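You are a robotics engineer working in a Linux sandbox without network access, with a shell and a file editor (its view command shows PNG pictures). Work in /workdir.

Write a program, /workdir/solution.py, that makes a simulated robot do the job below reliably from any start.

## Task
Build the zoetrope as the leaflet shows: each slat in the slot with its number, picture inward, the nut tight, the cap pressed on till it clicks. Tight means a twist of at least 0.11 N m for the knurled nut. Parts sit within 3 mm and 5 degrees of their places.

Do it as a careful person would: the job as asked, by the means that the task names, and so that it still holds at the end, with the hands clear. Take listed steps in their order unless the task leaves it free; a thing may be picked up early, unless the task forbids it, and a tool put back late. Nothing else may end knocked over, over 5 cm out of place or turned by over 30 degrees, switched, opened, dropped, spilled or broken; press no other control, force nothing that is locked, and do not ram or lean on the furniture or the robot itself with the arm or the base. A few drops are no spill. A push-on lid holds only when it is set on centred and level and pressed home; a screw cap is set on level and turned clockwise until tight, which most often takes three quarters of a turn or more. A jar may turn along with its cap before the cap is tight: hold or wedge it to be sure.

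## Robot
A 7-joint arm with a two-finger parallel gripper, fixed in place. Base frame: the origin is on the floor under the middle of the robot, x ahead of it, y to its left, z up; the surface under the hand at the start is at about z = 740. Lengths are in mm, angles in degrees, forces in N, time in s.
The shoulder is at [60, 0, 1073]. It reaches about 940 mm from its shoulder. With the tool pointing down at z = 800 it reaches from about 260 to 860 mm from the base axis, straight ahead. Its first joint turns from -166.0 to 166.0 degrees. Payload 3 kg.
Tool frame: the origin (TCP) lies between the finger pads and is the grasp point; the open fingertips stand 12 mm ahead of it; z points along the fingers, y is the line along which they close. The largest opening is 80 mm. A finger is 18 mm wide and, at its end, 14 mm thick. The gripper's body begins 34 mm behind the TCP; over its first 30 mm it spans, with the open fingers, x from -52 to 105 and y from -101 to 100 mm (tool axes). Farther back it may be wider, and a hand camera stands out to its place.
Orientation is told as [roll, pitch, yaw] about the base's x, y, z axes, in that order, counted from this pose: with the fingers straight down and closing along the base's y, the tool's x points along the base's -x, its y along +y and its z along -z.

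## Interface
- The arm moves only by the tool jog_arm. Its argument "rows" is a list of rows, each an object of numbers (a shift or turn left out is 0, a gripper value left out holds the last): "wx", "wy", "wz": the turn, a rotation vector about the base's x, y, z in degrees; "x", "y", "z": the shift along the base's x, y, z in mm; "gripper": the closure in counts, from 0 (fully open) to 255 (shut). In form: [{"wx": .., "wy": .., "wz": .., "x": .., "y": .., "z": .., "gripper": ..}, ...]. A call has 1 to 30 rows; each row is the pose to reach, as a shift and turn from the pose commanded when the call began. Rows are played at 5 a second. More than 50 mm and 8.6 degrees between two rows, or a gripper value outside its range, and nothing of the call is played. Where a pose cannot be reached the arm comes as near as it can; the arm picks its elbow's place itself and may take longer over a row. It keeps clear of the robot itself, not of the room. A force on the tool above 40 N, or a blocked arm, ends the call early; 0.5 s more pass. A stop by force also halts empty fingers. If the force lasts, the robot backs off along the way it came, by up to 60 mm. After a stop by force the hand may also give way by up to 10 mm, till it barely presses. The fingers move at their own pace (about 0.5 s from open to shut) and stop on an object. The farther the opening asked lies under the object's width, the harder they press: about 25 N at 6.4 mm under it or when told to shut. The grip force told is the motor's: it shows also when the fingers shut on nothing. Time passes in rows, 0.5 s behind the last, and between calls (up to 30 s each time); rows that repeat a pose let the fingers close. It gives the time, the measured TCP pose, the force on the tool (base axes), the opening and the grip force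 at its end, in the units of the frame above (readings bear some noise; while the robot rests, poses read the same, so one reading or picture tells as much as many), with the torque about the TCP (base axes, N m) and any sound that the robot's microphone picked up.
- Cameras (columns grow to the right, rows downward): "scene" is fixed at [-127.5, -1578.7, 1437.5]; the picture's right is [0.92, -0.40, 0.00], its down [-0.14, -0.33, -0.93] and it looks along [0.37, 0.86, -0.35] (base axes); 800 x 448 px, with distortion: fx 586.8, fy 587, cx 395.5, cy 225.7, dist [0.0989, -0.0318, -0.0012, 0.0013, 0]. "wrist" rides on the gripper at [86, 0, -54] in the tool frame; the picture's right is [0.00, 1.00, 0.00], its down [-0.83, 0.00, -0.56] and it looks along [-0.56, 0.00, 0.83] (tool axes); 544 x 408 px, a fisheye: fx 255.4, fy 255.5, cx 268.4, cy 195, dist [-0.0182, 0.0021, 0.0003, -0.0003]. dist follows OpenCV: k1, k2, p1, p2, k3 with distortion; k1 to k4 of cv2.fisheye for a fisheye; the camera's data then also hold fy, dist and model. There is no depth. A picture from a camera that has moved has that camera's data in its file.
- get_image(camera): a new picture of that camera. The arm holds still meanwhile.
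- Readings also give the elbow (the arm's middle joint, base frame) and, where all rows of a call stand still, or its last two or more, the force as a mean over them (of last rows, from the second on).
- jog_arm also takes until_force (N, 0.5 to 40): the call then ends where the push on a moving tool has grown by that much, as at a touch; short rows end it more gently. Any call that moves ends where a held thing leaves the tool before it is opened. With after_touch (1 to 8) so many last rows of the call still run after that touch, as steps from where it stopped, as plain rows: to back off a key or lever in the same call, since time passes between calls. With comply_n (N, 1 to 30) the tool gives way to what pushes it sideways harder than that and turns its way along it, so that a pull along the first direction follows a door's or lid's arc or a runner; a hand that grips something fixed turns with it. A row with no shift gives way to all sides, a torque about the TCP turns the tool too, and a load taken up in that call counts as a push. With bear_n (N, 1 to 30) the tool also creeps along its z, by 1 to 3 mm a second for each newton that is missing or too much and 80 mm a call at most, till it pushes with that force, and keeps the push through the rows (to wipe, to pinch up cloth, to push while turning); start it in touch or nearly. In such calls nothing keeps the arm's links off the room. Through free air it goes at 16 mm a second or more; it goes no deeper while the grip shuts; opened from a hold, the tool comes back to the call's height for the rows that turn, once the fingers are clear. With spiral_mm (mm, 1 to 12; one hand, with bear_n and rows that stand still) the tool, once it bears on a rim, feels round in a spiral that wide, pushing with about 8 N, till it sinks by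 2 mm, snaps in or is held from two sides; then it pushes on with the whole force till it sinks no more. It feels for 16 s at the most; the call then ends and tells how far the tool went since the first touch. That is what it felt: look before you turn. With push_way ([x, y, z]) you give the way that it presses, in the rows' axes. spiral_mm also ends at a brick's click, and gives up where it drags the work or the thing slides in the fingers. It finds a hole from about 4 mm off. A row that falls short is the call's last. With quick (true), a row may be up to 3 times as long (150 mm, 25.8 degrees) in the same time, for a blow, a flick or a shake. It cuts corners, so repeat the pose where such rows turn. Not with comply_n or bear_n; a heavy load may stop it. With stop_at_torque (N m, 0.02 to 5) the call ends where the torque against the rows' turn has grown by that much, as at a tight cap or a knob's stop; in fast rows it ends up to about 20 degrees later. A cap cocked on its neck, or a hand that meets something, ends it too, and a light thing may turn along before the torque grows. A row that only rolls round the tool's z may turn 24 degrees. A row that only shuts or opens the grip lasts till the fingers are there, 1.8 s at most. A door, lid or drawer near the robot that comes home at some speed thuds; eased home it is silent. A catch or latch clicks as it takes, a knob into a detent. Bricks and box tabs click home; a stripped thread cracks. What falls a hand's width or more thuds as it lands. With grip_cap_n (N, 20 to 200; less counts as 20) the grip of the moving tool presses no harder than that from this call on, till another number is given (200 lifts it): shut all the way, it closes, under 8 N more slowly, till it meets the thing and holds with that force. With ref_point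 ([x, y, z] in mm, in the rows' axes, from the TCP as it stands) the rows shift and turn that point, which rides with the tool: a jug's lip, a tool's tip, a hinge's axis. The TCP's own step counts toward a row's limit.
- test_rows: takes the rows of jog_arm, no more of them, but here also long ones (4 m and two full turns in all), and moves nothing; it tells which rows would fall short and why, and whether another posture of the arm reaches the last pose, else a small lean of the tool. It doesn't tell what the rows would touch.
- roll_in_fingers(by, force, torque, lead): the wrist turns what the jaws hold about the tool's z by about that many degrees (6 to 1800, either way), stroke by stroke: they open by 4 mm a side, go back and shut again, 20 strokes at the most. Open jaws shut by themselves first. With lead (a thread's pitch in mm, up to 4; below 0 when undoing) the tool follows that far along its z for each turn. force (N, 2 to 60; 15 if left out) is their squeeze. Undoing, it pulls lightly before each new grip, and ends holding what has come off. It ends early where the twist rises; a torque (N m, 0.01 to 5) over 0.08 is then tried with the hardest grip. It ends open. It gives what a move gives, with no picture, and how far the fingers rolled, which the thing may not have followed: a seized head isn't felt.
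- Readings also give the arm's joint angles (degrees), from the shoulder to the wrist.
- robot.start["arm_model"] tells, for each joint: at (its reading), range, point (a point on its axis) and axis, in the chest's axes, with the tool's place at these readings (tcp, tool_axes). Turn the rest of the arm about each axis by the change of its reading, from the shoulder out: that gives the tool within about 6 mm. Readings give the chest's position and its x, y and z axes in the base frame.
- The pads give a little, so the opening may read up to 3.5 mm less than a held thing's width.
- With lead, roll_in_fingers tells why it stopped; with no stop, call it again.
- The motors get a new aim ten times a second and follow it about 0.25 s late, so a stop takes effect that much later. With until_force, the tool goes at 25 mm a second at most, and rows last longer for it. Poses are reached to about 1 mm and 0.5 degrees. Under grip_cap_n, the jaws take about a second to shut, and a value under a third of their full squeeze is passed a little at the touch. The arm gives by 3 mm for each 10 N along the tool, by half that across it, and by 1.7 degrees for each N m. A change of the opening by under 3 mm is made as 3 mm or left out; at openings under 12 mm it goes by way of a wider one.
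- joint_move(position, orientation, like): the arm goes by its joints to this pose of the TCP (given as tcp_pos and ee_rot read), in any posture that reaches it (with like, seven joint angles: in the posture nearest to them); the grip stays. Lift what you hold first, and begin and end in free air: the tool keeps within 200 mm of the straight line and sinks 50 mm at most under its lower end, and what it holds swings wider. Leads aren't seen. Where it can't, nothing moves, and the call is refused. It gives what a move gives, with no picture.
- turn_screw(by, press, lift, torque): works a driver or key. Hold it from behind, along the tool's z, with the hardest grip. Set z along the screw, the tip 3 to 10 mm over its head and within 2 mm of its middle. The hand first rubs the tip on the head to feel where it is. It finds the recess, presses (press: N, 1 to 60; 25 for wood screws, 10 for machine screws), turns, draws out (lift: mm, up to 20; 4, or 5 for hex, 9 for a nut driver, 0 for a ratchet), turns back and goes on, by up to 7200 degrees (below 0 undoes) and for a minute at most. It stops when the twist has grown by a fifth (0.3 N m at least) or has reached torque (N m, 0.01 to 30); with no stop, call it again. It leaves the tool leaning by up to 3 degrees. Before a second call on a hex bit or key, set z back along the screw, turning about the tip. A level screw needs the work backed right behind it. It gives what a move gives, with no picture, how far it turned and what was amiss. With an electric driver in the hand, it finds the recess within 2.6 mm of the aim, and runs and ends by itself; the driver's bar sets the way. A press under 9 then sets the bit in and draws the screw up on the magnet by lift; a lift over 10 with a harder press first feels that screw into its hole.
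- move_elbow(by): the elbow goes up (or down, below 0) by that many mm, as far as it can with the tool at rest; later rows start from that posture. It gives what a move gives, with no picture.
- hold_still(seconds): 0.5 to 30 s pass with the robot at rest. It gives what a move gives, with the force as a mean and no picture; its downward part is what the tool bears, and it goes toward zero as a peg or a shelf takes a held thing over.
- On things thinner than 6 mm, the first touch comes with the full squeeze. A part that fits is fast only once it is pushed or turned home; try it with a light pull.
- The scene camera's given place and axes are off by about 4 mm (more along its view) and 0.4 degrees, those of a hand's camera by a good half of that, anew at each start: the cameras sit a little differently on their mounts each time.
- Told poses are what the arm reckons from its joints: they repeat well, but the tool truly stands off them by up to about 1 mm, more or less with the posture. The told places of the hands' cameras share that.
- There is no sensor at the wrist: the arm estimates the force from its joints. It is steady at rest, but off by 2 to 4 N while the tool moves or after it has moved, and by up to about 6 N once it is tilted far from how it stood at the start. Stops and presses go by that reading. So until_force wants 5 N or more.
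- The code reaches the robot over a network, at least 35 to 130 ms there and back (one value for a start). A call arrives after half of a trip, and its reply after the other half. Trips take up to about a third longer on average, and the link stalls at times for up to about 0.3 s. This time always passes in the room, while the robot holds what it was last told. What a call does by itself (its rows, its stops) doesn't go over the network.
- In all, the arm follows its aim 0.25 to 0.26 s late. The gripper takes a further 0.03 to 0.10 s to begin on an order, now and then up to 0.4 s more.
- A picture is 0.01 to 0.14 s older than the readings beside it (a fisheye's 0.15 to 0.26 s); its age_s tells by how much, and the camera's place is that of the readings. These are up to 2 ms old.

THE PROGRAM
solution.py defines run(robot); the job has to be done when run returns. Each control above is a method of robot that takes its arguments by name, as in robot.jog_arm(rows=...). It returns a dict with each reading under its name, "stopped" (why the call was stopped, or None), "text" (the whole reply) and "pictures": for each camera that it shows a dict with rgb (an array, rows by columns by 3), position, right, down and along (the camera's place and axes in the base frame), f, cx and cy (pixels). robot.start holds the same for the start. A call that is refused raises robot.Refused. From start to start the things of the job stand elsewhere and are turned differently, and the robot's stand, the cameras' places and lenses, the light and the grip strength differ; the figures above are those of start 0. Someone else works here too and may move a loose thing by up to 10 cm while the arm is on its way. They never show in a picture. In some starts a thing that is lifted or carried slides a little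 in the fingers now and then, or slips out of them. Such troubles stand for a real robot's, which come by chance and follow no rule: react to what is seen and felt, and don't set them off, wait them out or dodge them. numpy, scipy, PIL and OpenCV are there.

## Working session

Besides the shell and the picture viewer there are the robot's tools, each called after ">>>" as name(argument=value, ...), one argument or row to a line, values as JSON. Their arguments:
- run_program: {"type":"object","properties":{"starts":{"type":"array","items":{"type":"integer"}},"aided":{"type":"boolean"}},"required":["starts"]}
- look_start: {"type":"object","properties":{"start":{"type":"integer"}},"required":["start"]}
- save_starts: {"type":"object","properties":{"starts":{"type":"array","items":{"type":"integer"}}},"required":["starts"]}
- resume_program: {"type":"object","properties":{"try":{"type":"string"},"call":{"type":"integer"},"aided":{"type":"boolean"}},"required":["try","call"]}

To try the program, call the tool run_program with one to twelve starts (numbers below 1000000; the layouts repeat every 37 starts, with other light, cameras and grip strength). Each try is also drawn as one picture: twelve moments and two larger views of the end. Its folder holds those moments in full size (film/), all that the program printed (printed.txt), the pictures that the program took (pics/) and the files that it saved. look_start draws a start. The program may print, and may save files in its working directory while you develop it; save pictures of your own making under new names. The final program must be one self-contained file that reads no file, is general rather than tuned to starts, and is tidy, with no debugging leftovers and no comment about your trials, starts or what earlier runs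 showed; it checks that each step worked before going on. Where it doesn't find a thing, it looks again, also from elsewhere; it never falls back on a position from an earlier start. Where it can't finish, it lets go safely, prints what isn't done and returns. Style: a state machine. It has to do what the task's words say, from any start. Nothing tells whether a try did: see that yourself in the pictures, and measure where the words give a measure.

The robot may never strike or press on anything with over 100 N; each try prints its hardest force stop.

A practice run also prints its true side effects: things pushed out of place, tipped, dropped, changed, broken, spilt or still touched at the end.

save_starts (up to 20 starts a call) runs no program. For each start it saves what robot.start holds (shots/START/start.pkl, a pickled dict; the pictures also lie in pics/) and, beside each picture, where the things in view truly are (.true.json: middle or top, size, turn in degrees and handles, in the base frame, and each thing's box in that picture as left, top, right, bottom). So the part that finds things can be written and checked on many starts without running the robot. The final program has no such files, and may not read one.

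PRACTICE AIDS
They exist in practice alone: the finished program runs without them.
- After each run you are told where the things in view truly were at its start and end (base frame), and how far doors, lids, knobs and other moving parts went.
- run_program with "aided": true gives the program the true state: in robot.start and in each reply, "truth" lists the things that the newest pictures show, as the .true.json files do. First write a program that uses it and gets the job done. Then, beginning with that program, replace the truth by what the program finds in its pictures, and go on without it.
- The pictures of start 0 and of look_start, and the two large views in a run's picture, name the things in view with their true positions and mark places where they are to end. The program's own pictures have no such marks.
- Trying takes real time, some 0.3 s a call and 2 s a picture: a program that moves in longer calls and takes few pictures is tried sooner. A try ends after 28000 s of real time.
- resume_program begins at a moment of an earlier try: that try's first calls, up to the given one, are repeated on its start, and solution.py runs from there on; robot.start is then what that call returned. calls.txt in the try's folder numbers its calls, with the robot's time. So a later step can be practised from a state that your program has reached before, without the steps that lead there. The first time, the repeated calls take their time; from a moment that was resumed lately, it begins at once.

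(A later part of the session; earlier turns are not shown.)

```bash
cd /workdir; diff -u <(cat src_071/*.py) <(cat src/*.py)
```

```text
--- /dev/fd/63	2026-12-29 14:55:10.702431779 +0000
+++ /dev/fd/62	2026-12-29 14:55:10.702431779 +0000
@@ -3,6 +3,7 @@
 Order: column, bearing, disk, collar, nut, cap, slats 1 to 12, hoop.
 Lengths are in mm and angles in degrees, in the robot's base frame.
 """
+from bisect import bisect_left
 from collections import Counter
 from contextlib import nullcontext, suppress
 from copy import copy
@@ -272,6 +273,11 @@
         return self.box[0, 5] / 2 * UP
 
     @cached_property
+    def presses(self):
+        """The points over which a fingertip may bear on it."""
+        return self.middle * [[1], [0.4], [1.6]]
+
+    @cached_property
     def straight(self):
         """The grips from straight above."""
         return [grip for grip in self.grips if grip.cost == 0]
@@ -456,6 +462,7 @@
     WIDTH, THICK, HEIGHT, PANEL_BOTTOM, PANEL_TOP = 41, 5, 96, 22, 65.5
     HUES = np.array([2, 16, 32, 50, 80, 127, 169, 194, 228, 268, 306, 341])
     points = lattice([-THICK / 2, THICK / 2], np.linspace(-WIDTH / 2, WIDTH / 2, 7), np.linspace(0, HEIGHT, 11))
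+    presses = np.r_[lattice(0, 0, [20, 48, 76]), lattice(0, [-15, 15], [6, 48, 90])]
 
     def __init__(self, number):
         self.number, self.name, self.hue = number, f"slat {number}", self.HUES[number - 1]
@@ -1316,15 +1323,16 @@
         self.away = set()
         self.done = []
         self.postponed = set()
+        self.urgent = None
 
     @property
     def left(self):
         """The things that are not in their places yet, in the leaflet's order.
 
-        A slat that lies in the drum comes before the others, and a postponed one after them.
+        A slat for which others make room comes before them, and a postponed one after them.
         """
         things = (thing for thing in ORDER if thing not in self.done)
-        return sorted(things, key=lambda thing: (thing is HOOP, thing in self.postponed, not self.in_drum(thing)))
+        return sorted(things, key=lambda thing: (thing is HOOP, thing in self.postponed, thing is not self.urgent))
 
     @property
     def next(self):
@@ -1442,6 +1450,20 @@
         taken = np.r_[self.solids(), self.home(DISK).world(DISK.points)]
         return cKDTree(taken[:, :2]).query(self.free_spots[:, :2])[0]
 
+    def hindrance(self, spots):
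+        """How much something at these spots would be in the way of getting at fallen things."""
+        fallen = (self.pose(thing).world(thing.middle) for thing in ORDER
+                  if self.knows(thing) and self.lies_askew(thing))
+        return sum(np.maximum(400 - np.linalg.norm(spots - middle, axis=-1), 0) for middle in fallen)
+
+    def way_out(self, points):
+        """The shift that takes these points out from under the drum, so that they can go straight up."""
+        points = points - self.place(DISK)
+        if DISK not in self.done or points[:, 2].min() > 0:
+            return np.zeros(3)
+        outward = unit(at(points.mean(0), 0))
+        return outward * max(0, Disk.RADIUS + 16 - (points @ outward).min())
+
     def mark_extent(self):
         """Notes the spots among the kit, where there is surely bench to set something down on."""
         hull = cv2.convexHull(self.solids()[1:, :2].astype(np.float32))
@@ -2015,7 +2037,8 @@
         """
         bench = self.bench
         space = bench.clearances() - np.abs(thing.points - thing.middle).max()
-        costs = np.linalg.norm(bench.free_spots - self.arm.aim.place, axis=1) + 20 * np.clip(60 - space, 0, None)
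+        costs = (np.linalg.norm(bench.free_spots - self.arm.aim.place, axis=1) + 20 * np.clip(60 - space, 0, None)
+                 + 3 * bench.hindrance(bench.free_spots))
 
         def is_roomy(spot):
             return self.on(bench.before(thing).imagined(thing, upright(spot))).grip(thing, thing.straight, least=14)
@@ -2043,12 +2066,13 @@
         bench = self.bench
         if self.fits_home(slat, grip):
             return HOMES[slat]
-        for holder in (DISK, *RACKS) if slat is bench.next else RACKS:
-            for slot in bench.free_slots(holder):
-                pose = bench.pose(holder).carry(slot)
-                if (self.best([pose.carry(grip)], (slat,), (0, 40), least=7)
-                        and self.on(bench.imagined(slat, pose).before(slat)).grip(slat, slat.straight, least=7)):
-                    return holder, slot
+        holders = (DISK, *RACKS) if slat is bench.next else RACKS
+        poses = {(holder, slot): bench.pose(holder).carry(slot)
+                 for holder in holders for slot in bench.free_slots(holder)}
+        for stand, pose in sorted(poses.items(), key=lambda item: bench.hindrance(item[1].place)):
+            if (self.best([pose.carry(grip)], (slat,), (0, 40), least=7)
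+                    and self.on(bench.imagined(slat, pose).before(slat)).grip(slat, slat.straight, least=7)):
+                return stand
         return None
 
     def drum_turn(self, turns):
@@ -2063,18 +2087,28 @@
         return None
 
     def in_the_way(self, thing):
-        """The few slats that have to leave the drum before a thing can be gripped; none if that does not help."""
-        pose = self.bench.pose(thing)
-        bench = self.bench.imagined(thing, pose)
-        seated = sorted(bench.slats_in(DISK), key=lambda slat: -apart(bench.place(slat), pose.world(thing.middle)))
-        bench.away.update(seated)
-        if not self.on(bench).grip(thing):
-            return []
-        for slat in seated:
-            bench.away.remove(slat)
-            if not self.on(bench).grip(thing):
-                bench.away.add(slat)
-        return [slat for slat in seated[::-1] if slat in bench.away]
+        """A slat, or the hoop, that has to go elsewhere before a thing can be gripped or dragged out; else None.
+
+        Slats in a rack count only as far as there are empty slots well away from it.
+        """
+        bench, pose = self.bench, self.bench.pose(thing)
+
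+        def nearest_first(things):
+            return sorted((other for other in things if other is not thing and bench.knows(other)),
+                          key=lambda other: apart(bench.place(other), pose.world(thing.middle)))
+
+        spare = sum(apart(bench.pose(rack).world(slot.place), pose.world(thing.middle)) > 200
+                    for rack in RACKS for slot in bench.free_slots(rack)) // 2
+        racked = nearest_first(slat for rack in RACKS for slat in bench.slats_in(rack))
+        loose = nearest_first((HOOP, *bench.slats_in(DISK), *racked[:spare * bench.lies_askew(thing)]))
+
+        def is_enough(count):
+            cleared = self.on(bench.imagined(thing, pose))
+            cleared.bench.away.update(loose[:count])
+            return bool(cleared.grip(thing) or cleared.drag(thing))
+
+        count = bisect_left(range(len(loose) + 1), True, 1, key=is_enough)
+        return loose[count - 1] if count <= len(loose) else None
 
     def slides(self, thing):
         """The ways, as rows of shifts, along which a thing can slide to where it can be gripped; the shortest first."""
@@ -2101,9 +2135,11 @@
 
     def drag(self, thing):
         """The way of the shut fingers that press on a thing and slide it, as a whole or its first half for now."""
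+        if self.bench.holder(thing) or self.bench.in_drum(thing):
+            return None
         pose = self.bench.pose(thing)
         points = pose.world(thing.points)
-        spots = pose.world(thing.middle * [[1], [0.4], [1.6]])
+        spots = pose.world(thing.presses)
         heights = [points[np.hypot(*(points - spot).T[:2]) < 15, 2] for spot in spots]
         tops = [at(spot, zs.max()) for spot, zs in zip(spots, heights) if len(zs)]
         pokes = (Grip.poke(top, yaw, lean).dearer(apart(top, pose.world(thing.middle)))
@@ -2207,6 +2243,13 @@
         self.arm.line(self.arm.aim.backed(24), step=8)
         self.check_hold()
 
+    def clear_drum(self):
+        """Slides what is held out from under the drum, if the hand has room for that."""
+        shift = self.bench.way_out(self.pose.world(self.thing.points))
+        out = replace(self.pose.carry(self.grip).shifted(shift), opening=self.grip.width)
+        if shift.any() and self.pilot.choose([out], least=1):
+            self.arm.line(out, step=8)
+
     def bring(self, pose, **pace):
         """Moves what is held straight to a pose."""
         self.arm.line(pose.carry(self.grip), **pace)
@@ -2278,9 +2321,9 @@
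     CHOOSE = auto()
     FETCH = auto()
     SET_DOWN = auto()
-    SHIFT_RACK = auto()
-    MAKE_ROOM = auto()
     DRAG = auto()
+    MAKE_ROOM = auto()
+    SHIFT_RACK = auto()
     THREAD = auto()
     TIGHTEN = auto()
     UNSCREW = auto()
@@ -2398,7 +2441,7 @@
                 return State.TURN_DRUM
             grip = planner.passing_grip(thing) or planner.grip(thing)
         if grip is None:
-            return State.MAKE_ROOM if bench.lies_askew(thing) else State.SHIFT_RACK
+            return State.DRAG if bench.lies_askew(thing) else State.SHIFT_RACK
         if thing in SLATS and not grip.true:
             self.scout.check_spindle(*self.scout.look_over(bench.place(DISK), 230, (90,)))
         pose, grip = self.look_before_taking(thing, grip)
@@ -2410,6 +2453,8 @@
             return State.TIGHTEN if self.count("tighten") % 3 else State.UNSCREW
         self.hand.take(thing, pose, replace(grip, true=False) if thing in STACK and pose.tilt > 1 else grip)
         self.hand.draw_out()
+        if not bench.holder(thing):
+            self.hand.clear_drum()
         return self.placing()
 
     def look_before_taking(self, thing, grip):
@@ -2449,20 +2494,12 @@
         bench.enter(thing, standing if stands else pose)
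         return State.CHOOSE
 
-    def make_room(self):
-        """Has a slat taken out of the drum for now, if that lets the hand get at a fallen thing."""
-        in_the_way = self.planner.in_the_way(self.thing) if self.bench.in_drum(self.thing) else []
-        if not in_the_way:
-            return State.DRAG
-        self.thing = in_the_way[0]
-        return State.FETCH
-
     def drag(self):
         """Slides a thing under the fingertips out of a place where it cannot be gripped."""
         arm, bench, thing = self.arm, self.bench, self.thing
-        way = None if bench.holder(thing) else self.planner.drag(thing)
+        way = self.planner.drag(thing)
         if way is None:
-            raise GiveUp(f"there is no way to take hold of the {thing.name}")
+            return State.MAKE_ROOM
         self.pilot.travel(way[0].raised(25))
         self.scout.just_found.clear()
         if arm.feel(way[0].raised(-8), 7):
@@ -2472,6 +2509,16 @@
         arm.lift(25, step=8)
         return State.CHOOSE
 
+    def make_room(self):
+        """Has a slat or the hoop put elsewhere for now, to let the hand get at a thing."""
+        bench, thing = self.bench, self.thing
+        other = self.planner.in_the_way(thing) if self.count("room", thing) < 12 else None
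+        if other is None:
+            raise GiveUp(f"there is no way to take hold of the {thing.name}")
+        bench.postponed.discard(thing)
+        self.thing, bench.urgent = other, thing if thing in SLATS else None
+        return State.FETCH
+
     def shift_rack(self):
         """Drags a rack a little by one of its slats, to make room for the hand."""
         arm, bench = self.arm, self.bench
@@ -2690,9 +2737,6 @@
 
     def seat_hoop(self):
         arm, bench, hand = self.arm, self.bench, self.hand
-        away = at(hand.pose.place - bench.place(DISK), 0)
-        if hand.pose.place[2] < bench.place(DISK)[2]:
-            hand.bring(hand.pose.shifted(unit(away) * max(0, 215 - np.linalg.norm(away))), step=8)
         grips = (upright(bench.home(HOOP).place + 24 * UP, yaw).carry(hand.grip) for yaw in YAWS)
         hover = self.planner.best((replace(grip, cost=abs(apart(grip.place, arm.chain.shoulder) - 540) / 20)
                                    for grip in grips), SLATS, (0, -24))
```

```bash
cd /workdir; cat src/75_pilot.py src/80_plan.py
```

```text
# ---------------------------------------------------------------- moving clear of things

class Pilot:
    """Chooses poses that the arm reaches with room to spare, and takes it there over the top of things.

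    Its load is the thing in the hand with the grip on it, told in that thing's frame.
    """

    def __init__(self, arm, bench):
        self.arm, self.chain, self.bench = arm, arm.chain, bench
        self.load = None

    def room(self, grip, solids):
        """The hand's least distance from the bench and these points; the fingers may come nearer."""
        local = grip.local(solids[np.abs(solids - grip.place).max(1) < 220])
        local[:, 1] = abs(local[:, 1])
        return min(box_distance(local, HAND), 3 * box_distance(local, grip.fingers),
                   grip.place[2] - box_depth(HAND, grip.axes) - self.bench.table)

    def link_room(self, joints, solids):
        """The least distance of the wrist and the forearm from these points."""
        tool, points, pivots = self.chain.forward(joints)
        wrist = points[5]
        near = solids[solids[:, 2] > min(wrist[2], tool.place[2] + 100) - 100]
        return min(cylinder_distance(near, tool.place, tool.axes[:, 2], -290, -105, 45),
                   cylinder_distance(near, wrist, pivots[5], -50, 135, 52),
                   cylinder_distance(near, wrist + 80 * pivots[5], pivots[4], -180, 0, 50),
                   cylinder_distance(near, wrist, pivots[4], -400, -100, 60),
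                   wrist[2] - 70 - self.bench.table)

    def reaches(self, poses, solids=np.zeros((1, 3))):
        for pose in poses:
            joints = self.chain.solve(pose)
            if joints is None or self.link_room(joints, solids) < 5:
                return False
        return True

    def choose(self, grips, without=(), rises=(0,), least=4, accept=lambda grip: True):
        """The least disliked grip that has room and is in reach at all these rises; None if there is none."""
        solids, best = self.bench.solids(without), None
        for grip in sorted(grips, key=lambda grip: grip.cost):
            if best and grip.cost >= best.cost:
                break
            way = [grip.backed(rise) for rise in rises]
            if not all(map(self.chain.spans, way)):
                continue
            room = min(self.room(pose, solids) for pose in (*way, way[0].backed(45), way[0].backed(90)))
            grip = grip.dearer(max(25 - room, 0) ** 2 / 8)
            if room > least and (not best or grip.cost < best.cost) and self.reaches(way, solids) and accept(grip):
                best = grip
        return best

    def within_reach(self, pose):
        """The nearest pose at this height and azimuth that the arm reaches, spun a little if need be; else None."""
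        inward = heading(self.chain.azimuth(pose.place)) * np.sign(550 - apart(pose.place, self.chain.shoulder))
        changes = sorted(product(range(0, 200, 10), (0, 5, -5, 15, -15)), key=lambda by: by[0] + 3 * abs(by[1]))
        poses = (pose.shifted(by * inward).spun(spin) for by, spin in changes)
        return next((pose for pose in poses if self.chain.solve(pose) is not None), None)

    def aloft(self, pose):
        """The nearest pose within reach that is above everything; None if there is none."""
        return self.within_reach(pose.raised(max(0.0, self.clear_height(pose) - pose.place[2])))

    def _climb(self, pose, height):
        """Poses from here up to a height, straight above it as far as the arm's reach allows."""
        way = [pose]
        for z in np.linspace(pose.place[2], height, int(np.ceil((height - pose.place[2]) / 30)) + 1)[1:]:
            way.append(self.within_reach(way[-1].raised(z - way[-1].place[2])))
            if way[-1] is None:
                return None
        return way

    def clear_height(self, tool):
        """The TCP's height at which the fingers and the load pass over everything but the leaflet."""
        drop = 14.0
        if self.load:
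            thing, grip = self.load
            drop = max(drop, tool.place[2] - grip.holding(tool).world(thing.points)[:, 2].min())
        return self.bench.tallest() + drop + 16

    def _swing_is_clear(self, start, end, solids):
        for joints in np.linspace(start, end, int(np.abs(end - start).max() / 4) + 2):
            tool = self.chain.forward(joints)[0]
            room = min(self.room(Grip(tool.place, tool.axes), solids), self.link_room(joints, solids))
            if self.load:
                thing, grip = self.load
                room = min(room, box_distance(grip.holding(tool).local(solids), thing.box))
            if room < 12:
                return False
        return True

    def _route(self, goal):
        """The way up, the joints to swing through and the way down."""
        arm, solids = self.arm, self.bench.solids()
        solids = solids[solids[:, 2] > self.bench.table + 60]
        lowest = max(self.clear_height(arm.aim), self.clear_height(goal), arm.aim.place[2], goal.place[2])
        for height, via in product(np.arange(lowest, max(1100, lowest + 50), 40), (False, True)):
            up, down = self._climb(arm.aim, height), self._climb(goal, height)
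            end = self.chain.solve(down[-1]) if up and down else None
            if end is None:
                continue
            start = self.chain.solve(up[-1], arm.joints)
            stops = [arm.joints if start is None else start, end]
            if via:
                middle = (stops[0] + end) / 2
                stops.insert(1, np.r_[middle[0], -15, 0, 130, 0, 60, middle[6]])
            if all(self._swing_is_clear(a, b, solids) for a, b in zip(stops, stops[1:])):
                return up, stops, down[::-1]
        raise Setback("there is no clear way to the next pose")

    def travel(self, goal):
        """Goes up, swings across and comes down to a grip; empty fingers take its opening on the way."""
        arm = self.arm
        up, stops, down = self._route(goal)
        arm.through(up[1:])
        if not self.load and abs(arm.gap - goal.opening) > 3:
            arm.fingers(goal.opening, 1)
        legs = [joints for a, b in zip(stops, stops[1:])
                for joints in np.linspace(a, b, int(abs(b[0] - a[0]) / 60) + 2)[1:]]
        for joints in legs[:-1]:
            arm.swing_to(self.chain.forward(joints)[0], joints)
        arm.swing_to(down[0], legs[-1])
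        arm.through(down[1:])


# ---------------------------------------------------------------- thinking ahead

YAWS = np.arange(0, 360, 15.0)


def from_above(grip):
    return grip.axes[2, 2] < -0.42 and abs(grip.axes[2, 1]) < 0.48


class Planner:
    """Works out where to take hold and where to put things, on the bench as it is or as it will be."""

    def __init__(self, arm, bench):
        self.arm, self.bench, self.pilot = arm, bench, Pilot(arm, bench)

    def on(self, bench):
        return Planner(self.arm, bench)

    def best(self, grips, without, rises, **demands):
        """The best of some grips, with a small liking for those that turn the hand least."""
        grips = [grip.dearer(angle_between(self.arm.aim.axes, grip.axes) / 60) for grip in grips if from_above(grip)]
        return self.pilot.choose(grips, without, rises, **demands)

    def grip(self, thing, grips=None, **demands):
        """The best grip on a thing where it is; fingers that shut along a slope are disliked."""
        pose = self.bench.pose(thing)
        ground = max(self.bench.table, pose.world(thing.points)[:, 2].min())
        grips = [pose.carry(grip).over(ground) for grip in (thing.grips if grips is None else grips)]
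        return self.best([grip.dearer(400 * abs(grip.axes[2, 1])) for grip in grips], (thing,), (0, thing.rise),
                         **demands)

    def true_grip(self, thing, **demands):
        return self.grip(thing, [grip for grip in thing.grips if grip.true], **demands)

    def is_handy(self, thing):
        """Whether there will be a good grip on a thing when its turn has come; a slat may be taken before that."""
        return self.on(self.bench.before(SLATS[0] if thing in SLATS else thing)).true_grip(thing, least=7) is not None

    def gets_cramped(self, slat):
        """Whether a slat had better go to another slot of a rack now, before the drum's wall grows up beside it."""
        later = self.on(self.bench.before(slat)).true_grip(slat, least=7)
        if later and later.cost < 50:
            return False
        grip = self.suited_grip(slat, (grip for grip in slat.grips if grip.true), self.free_slot)
        return grip is not None and (later is None or grip.cost < later.cost - 25)

    def fits_home(self, slat, grip):
        """Whether it is a slat's turn, and it can go into its slot with this grip as the drum stands."""
        at_home = self.bench.home(slat).carry(grip)
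        return slat is self.bench.next and bool(self.best([at_home], (slat,), (0, 25)))

    def suited_grip(self, slat, grips, suits):
        """The best of some grips on a slat that passes a test, to which it is told in the slat's frame."""
        pose = self.bench.pose(slat)
        return self.grip(slat, grips, accept=lambda grip: suits(slat, pose.relate(grip)))

    def direct_grip(self, slat):
        return self.suited_grip(slat, (grip for grip in slat.grips if grip.true), self.fits_home)

    def passing_grip(self, slat):
        """A grip with which a slat can be stood in some slot."""
        return self.suited_grip(slat, filter(from_above, slat.grips), self.free_slot)

    def easy_slats(self, facings):
        """For each facing of the drum, how many of the next slats could go in without turning it."""
        bench, counts = self.bench, np.zeros(len(facings), int)
        for count, slat in enumerate(slat for slat in bench.left if slat in SLATS and bench.knows(slat)):
            sides = ([grip for grip in slat.grips if grip.true and side * grip.axes[0, 1] > 0] for side in (1, -1))
            grips = [bench.pose(slat).relate(grip) for grip in map(partial(self.grip, slat), sides) if grip]
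            for i in np.flatnonzero(counts == count):
                slots = [upright(bench.home(DISK).place, facings[i] + by).carry(HOMES[slat][1]) for by in (-5, 5)]
                counts[i] += any(self.pilot.reaches(slot.carry(grip) for slot in slots)
                                 for grip in grips or slat.straight)
        return counts

    def walled_in(self, facing):
        """How many slats would have no straight grip once the first three stand in a drum that faces this way."""
        bench = self.bench.before(SLATS[3]).imagined(DISK, upright(self.bench.place(FOOT), facing))
        return sum(not self.on(bench).grip(slat, slat.straight, least=7) for slat in SLATS[3:])

    def over_spindle(self, part, grip):
        """The tool's pose that holds a part over the spindle's tip.

        The disk is turned to suit its slats, and the nut so that the wrist has room to run it down.
        """
        tip = self.bench.pose(FOOT).world((Foot.SPINDLE + 14) * UP)
        grips = [replace(upright(tip, yaw).carry(grip), cost=0) for yaw in YAWS]
        if part is DISK:
            costs = 8 * (12 - self.easy_slats(YAWS)) + [50 * self.walled_in(facing) for facing in YAWS]
        else:
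            liked = self.arm.chain.azimuth(tip) + (315 if part is NUT else 225)
            costs = [abs(wrap(grip.facing - liked)) / 10 for grip in grips]
        return self.best(map(Grip.dearer, grips, costs), (FOOT, *STACK), (0, -65 if part.slides else -20))

    def free_spot(self, thing, grip):
        """The tool's pose that puts a thing on the bench where there will be a good grip on it.

        It is held as it rests, or else tipped so little, or so little above the bench, that it settles that way.
        """
        bench = self.bench
        space = bench.clearances() - np.abs(thing.points - thing.middle).max()
        costs = (np.linalg.norm(bench.free_spots - self.arm.aim.place, axis=1) + 20 * np.clip(60 - space, 0, None)
                 + 3 * bench.hindrance(bench.free_spots))

        def is_roomy(spot):
            return self.on(bench.before(thing).imagined(thing, upright(spot))).grip(thing, thing.straight, least=14)

        def leaves_handy(most, down):
            later = thing in SLATS and self.on(bench.imagined(thing, grip.holding(down))).passing_grip(thing)
            return thing not in SLATS or (later and later.cost < most)

        spots = [bench.free_spots[i] for i in np.argsort(costs) if space[i] > 15]
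        spots = list(islice(filter(is_roomy, spots[::3]), 12))
        ways = product((85, 200), range(len(thing.rests)), thing.tips, (0, 4))
        for most, order, tip, gap in sorted(ways, key=lambda way: (way[0], 4.5 * way[1] + abs(way[2]) + way[3])):
            way = thing.lying(gap * UP, turn(thing.rests[order]) @ turn(tip * grip.axes[:, 1])).carry(grip)
            if not from_above(way) or way.place[2] < 2 + box_depth(HAND, way.axes):
                continue
            for spot in spots:
                downs = (upright(spot, yaw).carry(replace(way, cost=0)) for yaw in YAWS)
                down = self.best(downs, (), (0, 45), least=2, accept=partial(leaves_handy, most))
                if down:
                    return down
        return None

    def free_slot(self, slat, grip):
        """The holder and the slot for a slat held with this grip: its own, or one that it can be taken from again."""
        bench = self.bench
        if self.fits_home(slat, grip):
            return HOMES[slat]
        holders = (DISK, *RACKS) if slat is bench.next else RACKS
        poses = {(holder, slot): bench.pose(holder).carry(slot)
                 for holder in holders for slot in bench.free_slots(holder)}
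        for stand, pose in sorted(poses.items(), key=lambda item: bench.hindrance(item[1].place)):
            if (self.best([pose.carry(grip)], (slat,), (0, 40), least=7)
                    and self.on(bench.imagined(slat, pose).before(slat)).grip(slat, slat.straight, least=7)):
                return stand
        return None

    def drum_turn(self, turns):
        """The first of these turns that can be made by a slat in the drum, with that slat and its grip."""
        drum = self.bench.pose(DISK)
        for by, slat in product(turns, self.bench.slats_in(DISK)[::-1]):
            arc = [drum.spun(angle) for angle in np.linspace(0, by, int(abs(by) / 10) + 2)]
            grip = self.grip(slat, slat.straight,
                             accept=lambda grip: self.pilot.reaches(pose.carry(drum.relate(grip)) for pose in arc))
            if grip:
                return by, slat, grip
        return None

    def in_the_way(self, thing):
        """A slat, or the hoop, that has to go elsewhere before a thing can be gripped or dragged out; else None.

        Slats in a rack count only as far as there are empty slots well away from it.
        """
        bench, pose = self.bench, self.bench.pose(thing)

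        def nearest_first(things):
            return sorted((other for other in things if other is not thing and bench.knows(other)),
                          key=lambda other: apart(bench.place(other), pose.world(thing.middle)))

        spare = sum(apart(bench.pose(rack).world(slot.place), pose.world(thing.middle)) > 200
                    for rack in RACKS for slot in bench.free_slots(rack)) // 2
        racked = nearest_first(slat for rack in RACKS for slat in bench.slats_in(rack))
        loose = nearest_first((HOOP, *bench.slats_in(DISK), *racked[:spare * bench.lies_askew(thing)]))

        def is_enough(count):
            cleared = self.on(bench.imagined(thing, pose))
            cleared.bench.away.update(loose[:count])
            return bool(cleared.grip(thing) or cleared.drag(thing))

        count = bisect_left(range(len(loose) + 1), True, 1, key=is_enough)
        return loose[count - 1] if count <= len(loose) else None

    def slides(self, thing):
        """The ways, as rows of shifts, along which a thing can slide to where it can be gripped; the shortest first."""
        bench, pose = self.bench, self.bench.pose(thing)
        points, solids = pose.world(thing.points), bench.solids((thing,))
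        low, inside = cKDTree(solids[solids[:, 2] < bench.table + 30, :2]), cKDTree(bench.free_spots[:, :2])

        def crowding(shift):
            return np.maximum(10 - low.query((points + shift)[:, :2])[0], 0).sum()

        def outside(shift):
            return inside.query((pose.world(thing.middle) + shift)[:2])[0]

        grips = [grip for grip in thing.grips if from_above(pose.carry(grip))]
        ways, reached, farthest = [[0 * UP]], {(0, 0, 0)}, outside(0) + 20
        for way in ways:
            moved, crowded = self.on(bench.imagined(thing, pose.shifted(way[-1]))), crowding(way[-1])
            if len(way) > 2 and not crowded and moved.grip(thing, grips[::len(grips) // 100 + 1], least=14):
                yield way
            for shift in way[-1] + lattice([0, 14, -14], [0, 14, -14], 0) * (len(way) < 18):
                if tuple(shift) not in reached and crowding(shift) <= crowded and outside(shift) < farthest:
                    reached.add(tuple(shift))
                    ways.append([*way, shift])

    def drag(self, thing):
        """The way of the shut fingers that press on a thing and slide it, as a whole or its first half for now."""
        if self.bench.holder(thing) or self.bench.in_drum(thing):
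            return None
        pose = self.bench.pose(thing)
        points = pose.world(thing.points)
        spots = pose.world(thing.presses)
        heights = [points[np.hypot(*(points - spot).T[:2]) < 15, 2] for spot in spots]
        tops = [at(spot, zs.max()) for spot, zs in zip(spots, heights) if len(zs)]
        pokes = (Grip.poke(top, yaw, lean).dearer(apart(top, pose.world(thing.middle)))
                 for top, yaw, lean in product(tops, YAWS, (0, 15, -15, 30, -30, 45)))
        pokes = [poke for poke in pokes if self.pilot.choose([poke], (thing,), (0, 30))]
        ways = list(islice(self.slides(thing), 0, 24, 3)) if pokes else []
        for way in ways + [way[:len(way) // 2 + 1] for way in ways]:
            poke = self.best(pokes, (thing,), (0,), accept=lambda poke: all(
                self.pilot.choose([poke.shifted(shift)], (thing,)) for shift in way[::-1]))
            if poke:
                return [poke.shifted(shift) for shift in way]
        return None

    def rack_shift(self, thing, dragged):
        """A short drag of a rack that makes a thing handy, with the slat and the grip to drag it by."""
        bench = self.bench
        racks = [rack for rack in RACKS if apart(bench.place(rack), bench.place(thing)) < 290]
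        for length, rack, direction in product((16, 24, 32, 42), racks, range(0, 360, 30)):
            by, slats = length * heading(direction) - dragged[rack], bench.slats_in(rack)
            after = self.on(bench.imagined(rack, bench.pose(rack).shifted(by)))
            if not (self.has_way(rack, by) and (after.is_handy(thing) if thing in SLATS else after.grip(thing, least=6))
                    and all(map(after.is_handy, slats))):
                continue
            for slat in sorted(slats, key=lambda slat: apart(bench.place(slat), bench.place(rack))):
                grip = self.grip(slat, slat.straight, least=7,
                                 accept=lambda grip: after.pilot.choose([grip.shifted(by)], (slat,), (0, 45)))
                if grip:
                    return by, slat, grip
        return None

    def has_way(self, rack, by):
        """Whether a rack with its slats can slide so far without meeting anything, now or later."""
        bench, load = self.bench, (rack, *self.bench.slats_in(rack))
        others = cKDTree(np.r_[bench.solids(load), bench.before(HOOP).solids(load)])
        points = np.concatenate([bench.pose(thing).world(thing.points) for thing in load])
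        gaps = [others.query(points + share * by)[0].min() for share in (0, 0.33, 0.67, 1)]
        return min(gaps) > min(gaps[0] - 1, 6)
```

```bash
cd /workdir; cat src/10_head.py src/30_arm.py
```

```text
"""Builds the zoetrope of the leaflet, guided by the wrist camera and by touch.

Order: column, bearing, disk, collar, nut, cap, slats 1 to 12, hoop.
Lengths are in mm and angles in degrees, in the robot's base frame.
"""
from bisect import bisect_left
from collections import Counter
from contextlib import nullcontext, suppress
from copy import copy
from dataclasses import dataclass, replace
from enum import Enum, auto
from functools import cached_property, partial
from itertools import islice, product

import cv2
import numpy as np
from scipy.optimize import least_squares, linear_sum_assignment
from scipy.signal import fftconvolve
from scipy.spatial import cKDTree
from scipy.spatial.transform import Rotation


class Setback(Exception):
    """A step did not work out and may be tried again."""


class Lost(Setback):
    """A thing does not show where it was."""

    def __init__(self, thing):
        super().__init__(f"the {thing.name} is not where it was")
        self.thing = thing


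class GiveUp(Exception):
    """The job cannot be finished."""


# ---------------------------------------------------------------- geometry

FRONT, SIDE, UP = np.eye(3)
TOOL_DOWN = np.diag([-1.0, 1.0, -1.0])


def turn(vector):
    return Rotation.from_rotvec(vector, degrees=True).as_matrix()


def turn_between(start, end):
    return Rotation.from_matrix(end @ start.T).as_rotvec(degrees=True)


def angle_between(start, end):
    return float(np.degrees(np.arccos(np.clip(((start * end).sum() - 1) / 2, -1, 1))))


def heading(angle):
    a = np.radians(angle)
    return np.stack([np.cos(a), np.sin(a), np.zeros_like(a, float)], -1)


def bearing_of(vector):
    return float(np.degrees(np.arctan2(vector[1], vector[0])))


def wrap(angle):
    return (angle + 180) % 360 - 180


def unit(vectors):
    return vectors / (np.linalg.norm(vectors, axis=-1, keepdims=True) + 1e-9)


def at(point, z):
    return np.array([point[0], point[1], z], float)


def apart(a, b):
    return float(np.hypot(a[0] - b[0], a[1] - b[1]))


def ring(radius, z, count=None):
    count = count or int(radius) + 6
    return radius * heading(np.arange(count) * 360 / count) + z * UP


def lattice(xs, ys, zs):
    return np.stack(np.meshgrid(xs, ys, zs), -1).reshape(-1, 3).astype(float)


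def tool_axes(yaw, lean=0.0, roll=0.0):
    """The tool pointing down; a positive lean raises its camera side."""
    return Rotation.from_euler("xyz", [roll, lean, yaw], degrees=True).as_matrix() @ TOOL_DOWN


@dataclass(frozen=True, eq=False)
class Pose:
    """A place with three axes, which stand as columns."""
    place: np.ndarray
    axes: np.ndarray

    @property
    def facing(self):
        return bearing_of(self.axes[:, 0])

    @property
    def tilt(self):
        return float(np.degrees(np.arccos(np.clip(self.axes[2, 2], -1, 1))))

    def world(self, points):
        return self.place + points @ self.axes.T

    def local(self, points):
        return (points - self.place) @ self.axes

    def carry(self, other):
        """A pose that is told in this frame, as seen from outside."""
        return replace(other, place=self.world(other.place), axes=self.axes @ other.axes)

    def relate(self, other):
        """A pose as told in this frame."""
        return replace(other, place=self.local(other.place), axes=self.axes.T @ other.axes)

    def shifted(self, by):
        return replace(self, place=self.place + by)

    def raised(self, by):
        return self.shifted(by * UP)

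    def backed(self, by):
        """A pose of the tool, drawn upward between the planes of its pads."""
        return self.shifted(by * unit(UP - self.axes[2, 1] * self.axes[:, 1]))

    def spun(self, by):
        return replace(self, axes=turn(by * UP) @ self.axes)


def upright(place, facing=0.0):
    return Pose(np.array(place, float), turn(facing * UP))


# ---------------------------------------------------------------- the hand

# Boxes in the tool frame, mirrored in y: x from and to, y from and to, z from and to.
HAND = np.array([[-19, 19, 0, 102, -55, -34], [-25, 25, 0, 102, -100, -55], [-31, 31, 0, 104, -158, -100],
                 [-53, 0, 0, 17, -86, -44], [73, 113, 0, 16, -95, -50], [0, 80, 0, 16, -104, -68]], float)
FINGERS = np.array([[-9, 9, 0, 14.5, -5, 12], [-10, 10, 0, 27, -34, -5]], float)
CAMERA = np.array([86, 0, -54.0])


def box_distance(points, boxes):
    outside = np.maximum(np.maximum(boxes[:, 0::2] - points[:, None], points[:, None] - boxes[:, 1::2]), 0)
    return np.sqrt((outside ** 2).sum(-1).min(initial=1e6))


def box_depth(boxes, axes):
    """How far below the TCP the lowest corner of mirrored boxes lies."""
    x, y, z = -axes[2]
    return ((x * boxes[:, :2]).max(1) + abs(y) * boxes[:, 3] + (z * boxes[:, 4:]).max(1)).max()


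def cylinder_distance(points, origin, axis, start, end, radius):
    """The least distance of points from a cylinder that reaches from start to end along an axis."""
    along = (points - origin) @ axis
    off = np.linalg.norm(points - origin - along[:, None] * axis, axis=1)
    return np.hypot(np.maximum(off - radius, 0), along - np.clip(along, start, end)).min(initial=1e3)


@dataclass(frozen=True, eq=False)
class Grip(Pose):
    """A pose of the tool with its opening, the width it will shut on, and how much it is disliked.

    With a true grip a thing can go straight to its place in the zoetrope.
    """
    opening: float = 80.0
    width: float = 0.0
    cost: float = 0.0
    true: bool = False

    @property
    def fingers(self):
        return FINGERS + np.array([0, 0, 1, 1, 0, 0]) * self.opening / 2

    @classmethod
    def poke(cls, point, yaw, lean=0.0):
        """The shut fingers with their lowest edge on a point."""
        axes = tool_axes(yaw, lean)
        return cls(point - axes @ [-9 * np.sign(lean), 0, 12], axes, 0, 0, abs(lean))

    def holding(self, tool):
        """The pose of a thing that the tool holds with this grip, which is told in the thing's frame."""
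        axes = tool.axes @ self.axes.T
        return Pose(tool.place - axes @ self.place, axes)

    def dearer(self, by):
        return replace(self, cost=self.cost + by)

    def over(self, level):
        """The same grip, raised where its fingertips would touch a level."""
        return self.raised(max(0.0, level + 1.2 + box_depth(self.fingers, self.axes) - self.place[2]))


# ---------------------------------------------------------------- the arm

class Chain:
    """The arm's kinematics, from the model that the robot tells at the start."""

    def __init__(self, start):
        model = start["arm_model"]
        chest = Pose(np.array(start["chest position"], float), np.array(start["chest axes"], float).T)
        self.rest = np.array(model["at"], float)
        self.limits = np.array(model["range"], float)
        self.points = chest.world(np.array(model["point"], float))
        self.axes = unit(np.array(model["axis"], float) @ chest.axes.T)
        self.tool = chest.carry(Pose(np.array(model["tcp"], float), np.array(model["tool_axes"], float).T))
        self.shoulder = self.points[1]
        self.cross = np.array([np.cross(np.eye(3), axis) for axis in self.axes])

    def forward(self, joints):
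        """The tool's pose, and each joint's point and axis."""
        spin, shift = np.eye(3), np.zeros(3)
        points, axes = np.empty((7, 3)), np.empty((7, 3))
        for i, a in enumerate(np.radians(joints - self.rest)):
            points[i], axes[i] = spin @ self.points[i] + shift, spin @ self.axes[i]
            k = self.cross[i]
            spin = spin @ (np.eye(3) + np.sin(a) * k + (1 - np.cos(a)) * k @ k)
            shift = points[i] - spin @ self.points[i]
        return Pose(spin @ self.tool.place + shift, spin @ self.tool.axes), points, axes

    def azimuth(self, point):
        return bearing_of(point - self.shoulder)

    def polar(self, reach, azimuth, z):
        return at(self.shoulder + reach * heading(azimuth), z)

    def spans(self, pose):
        """Whether the wrist of this pose lies within the stretched arm's length."""
        x, y, z = pose.local(self.shoulder) + 207 * UP
        return np.hypot(z, np.hypot(x, y) - 88) < 717.5

    def solve(self, pose, near=None):
        """Elbow-up joint angles for a pose, or None if it is out of reach."""
        if not self.spans(pose):
            return None
        if near is None:
            azimuth = self.azimuth(pose.world(-207 * UP))
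            near = [azimuth, 20, 0, 110, 0, 45, wrap(azimuth - bearing_of(pose.axes[:, 1]) + 135) - 45]
        joints = np.array(near, float)
        for _ in range(40):
            tool, points, pivots = self.forward(joints)
            miss = np.r_[pose.place - tool.place, 200 * np.radians(turn_between(tool.axes, pose.axes)),
                         -30 * np.radians(joints[2])]
            if np.linalg.norm(miss[:6]) < 0.3 and abs(miss[6]) < 3:
                break
            slope = np.vstack([np.cross(pivots, tool.place - points).T, 200 * pivots.T, 30 * np.eye(7)[2]])
            step = np.degrees(np.linalg.solve(slope.T @ slope + 20 * np.eye(7), slope.T @ miss))
            joints += step * min(1.0, 25 / (np.abs(step).max() + 1e-9))
            joints[3] = max(joints[3], 33.0)
        else:
            return None
        margin = np.array([50, 4, 4, 1, 4, 4, 5])
        inside = (joints > self.limits[:, 0] + margin) & (joints < self.limits[:, 1] - margin)
        return joints if inside.all() else None


def straight_way(start, goal, step=25.0, swing=6.0, rest=0):
    """Poses at most step mm and swing degrees apart, with rows of rest at the end."""
    shift, spin = goal.place - start.place, turn_between(start.axes, goal.axes)
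    count = int(max(1, np.ceil(np.linalg.norm(shift) / step), np.ceil(np.linalg.norm(spin) / swing)))
    shares = [i / count for i in range(1, count + 1)] + [1.0] * rest
    return [Pose(start.place + s * shift, turn(s * spin) @ start.axes) for s in shares]


class Arm:
    """Moves in absolute poses: tool is the pose last read, aim the pose last commanded."""

    def __init__(self, robot):
        self.robot = robot
        self.chain = Chain(robot.start)
        self.errors = np.zeros(9)
        self.heard = ""
        self._note(robot.start)
        self.aim = self.tool

    def _note(self, reply):
        roll, lean, yaw = reply["ee_rot"]
        self.reply = reply
        self.tool = Pose(np.array(reply["tcp_pos"], float), tool_axes(yaw, lean, roll))
        self.joints = np.array(reply["joint angles"], float)
        self.moment = np.array(reply["moment"], float)
        self.gap = float(reply["finger_gap"])
        self.heard += "".join(line for line in reply.get("text", "").splitlines() if line.startswith("heard"))
        return reply

    @property
    def heard_click(self):
        return "snap" in self.heard or "click" in self.heard

    def _ask(self, control, **arguments):
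        try:
            return self._note(getattr(self.robot, control)(**arguments))
        except self.robot.Refused as refusal:
            raise Setback(f"{control} was refused: {refusal}") from refusal

    def call(self, control, **arguments):
        """A control that leaves the commanded pose where the tool ends up."""
        self._ask(control, **arguments)
        self.aim = self.tool
        return self.reply

    def play(self, poses, opening=None, **options):
        """Plays poses as rows; tells whether all of them were reached."""
        for first in range(0, len(poses), 30):
            rows = []
            for pose in poses[first:first + 30]:
                values = np.r_[pose.place - self.aim.place, turn_between(self.aim.axes, pose.axes)]
                rows.append(dict(zip(("x", "y", "z", "wx", "wy", "wz"), map(float, values))))
                if opening is not None:
                    rows[-1]["gripper"] = int(round(255 * (1 - min(opening, 80) / 80)))
            reply = self._ask("jog_arm", rows=rows, **options)
            if reply["stopped"] or "out of reach" in reply["text"]:
                self.aim = self.tool
                return False
            self.aim = Pose(pose.place, pose.axes)
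        return True

    def follow(self, poses, opening=None):
        """Plays poses through which nothing should be in the way."""
        if not self.play(poses, opening):
            raise Setback(f"a move ended early: {self.reply['stopped'] or 'out of reach'}")

    def rows_to(self, goal, **pace):
        return straight_way(self.aim, goal, **pace)

    def line(self, goal, opening=None, **pace):
        self.follow(self.rows_to(goal, **pace), opening)

    def through(self, poses):
        self.follow([row for start, goal in zip([self.aim, *poses], poses) for row in straight_way(start, goal, 40)])

    def lift(self, by, **pace):
        self.line(self.aim.raised(by), **pace)

    def feel(self, goal, force, step=2.0):
        """Goes towards a pose; tells whether it met something on the way."""
        return not self.play(self.rows_to(goal, step=step), until_force=force)

    def wipe(self, goal, force):
        """Slides over to a pose while bearing down on what the fingers touch."""
        rows = self.rows_to(replace(goal, place=at(goal.place, self.aim.place[2])), step=6, swing=4)
        self.play(rows, bear_n=force, push_way=[0, 0, -1])
        self.aim = self.tool

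    def fingers(self, opening, rows=3):
        self.play([self.aim] * rows, opening)

    def swing_to(self, goal, joints):
        """A move by the joints, which also sets the elbow right; where that is refused, rows go the same way."""
        angles = Rotation.from_matrix(goal.axes @ TOOL_DOWN).as_euler("xyz", degrees=True)
        try:
            self.call("joint_move", position=goal.place.tolist(), orientation=angles.tolist(), like=joints.tolist())
        except Setback:
            for passed in np.linspace(self.joints, joints, int(np.abs(joints - self.joints).max() / 12) + 2)[1:-1]:
                self.line(self.chain.forward(passed)[0])
            self.line(goal, rest=1)
        if self.reply["stopped"] or np.linalg.norm(self.tool.place - goal.place) > 6:
            raise Setback(f"a swing ended early: {self.reply['stopped'] or 'out of reach'}")
        self.aim = Pose(goal.place, goal.axes)

    def settle(self, seconds=0.5):
        self._ask("hold_still", seconds=seconds)

    def look(self):
        self.settle()
        picture = self.robot.get_image(camera="wrist")["pictures"]["wrist"]
        return View(Shot(picture, self.tool, self.gap), self.errors)
```

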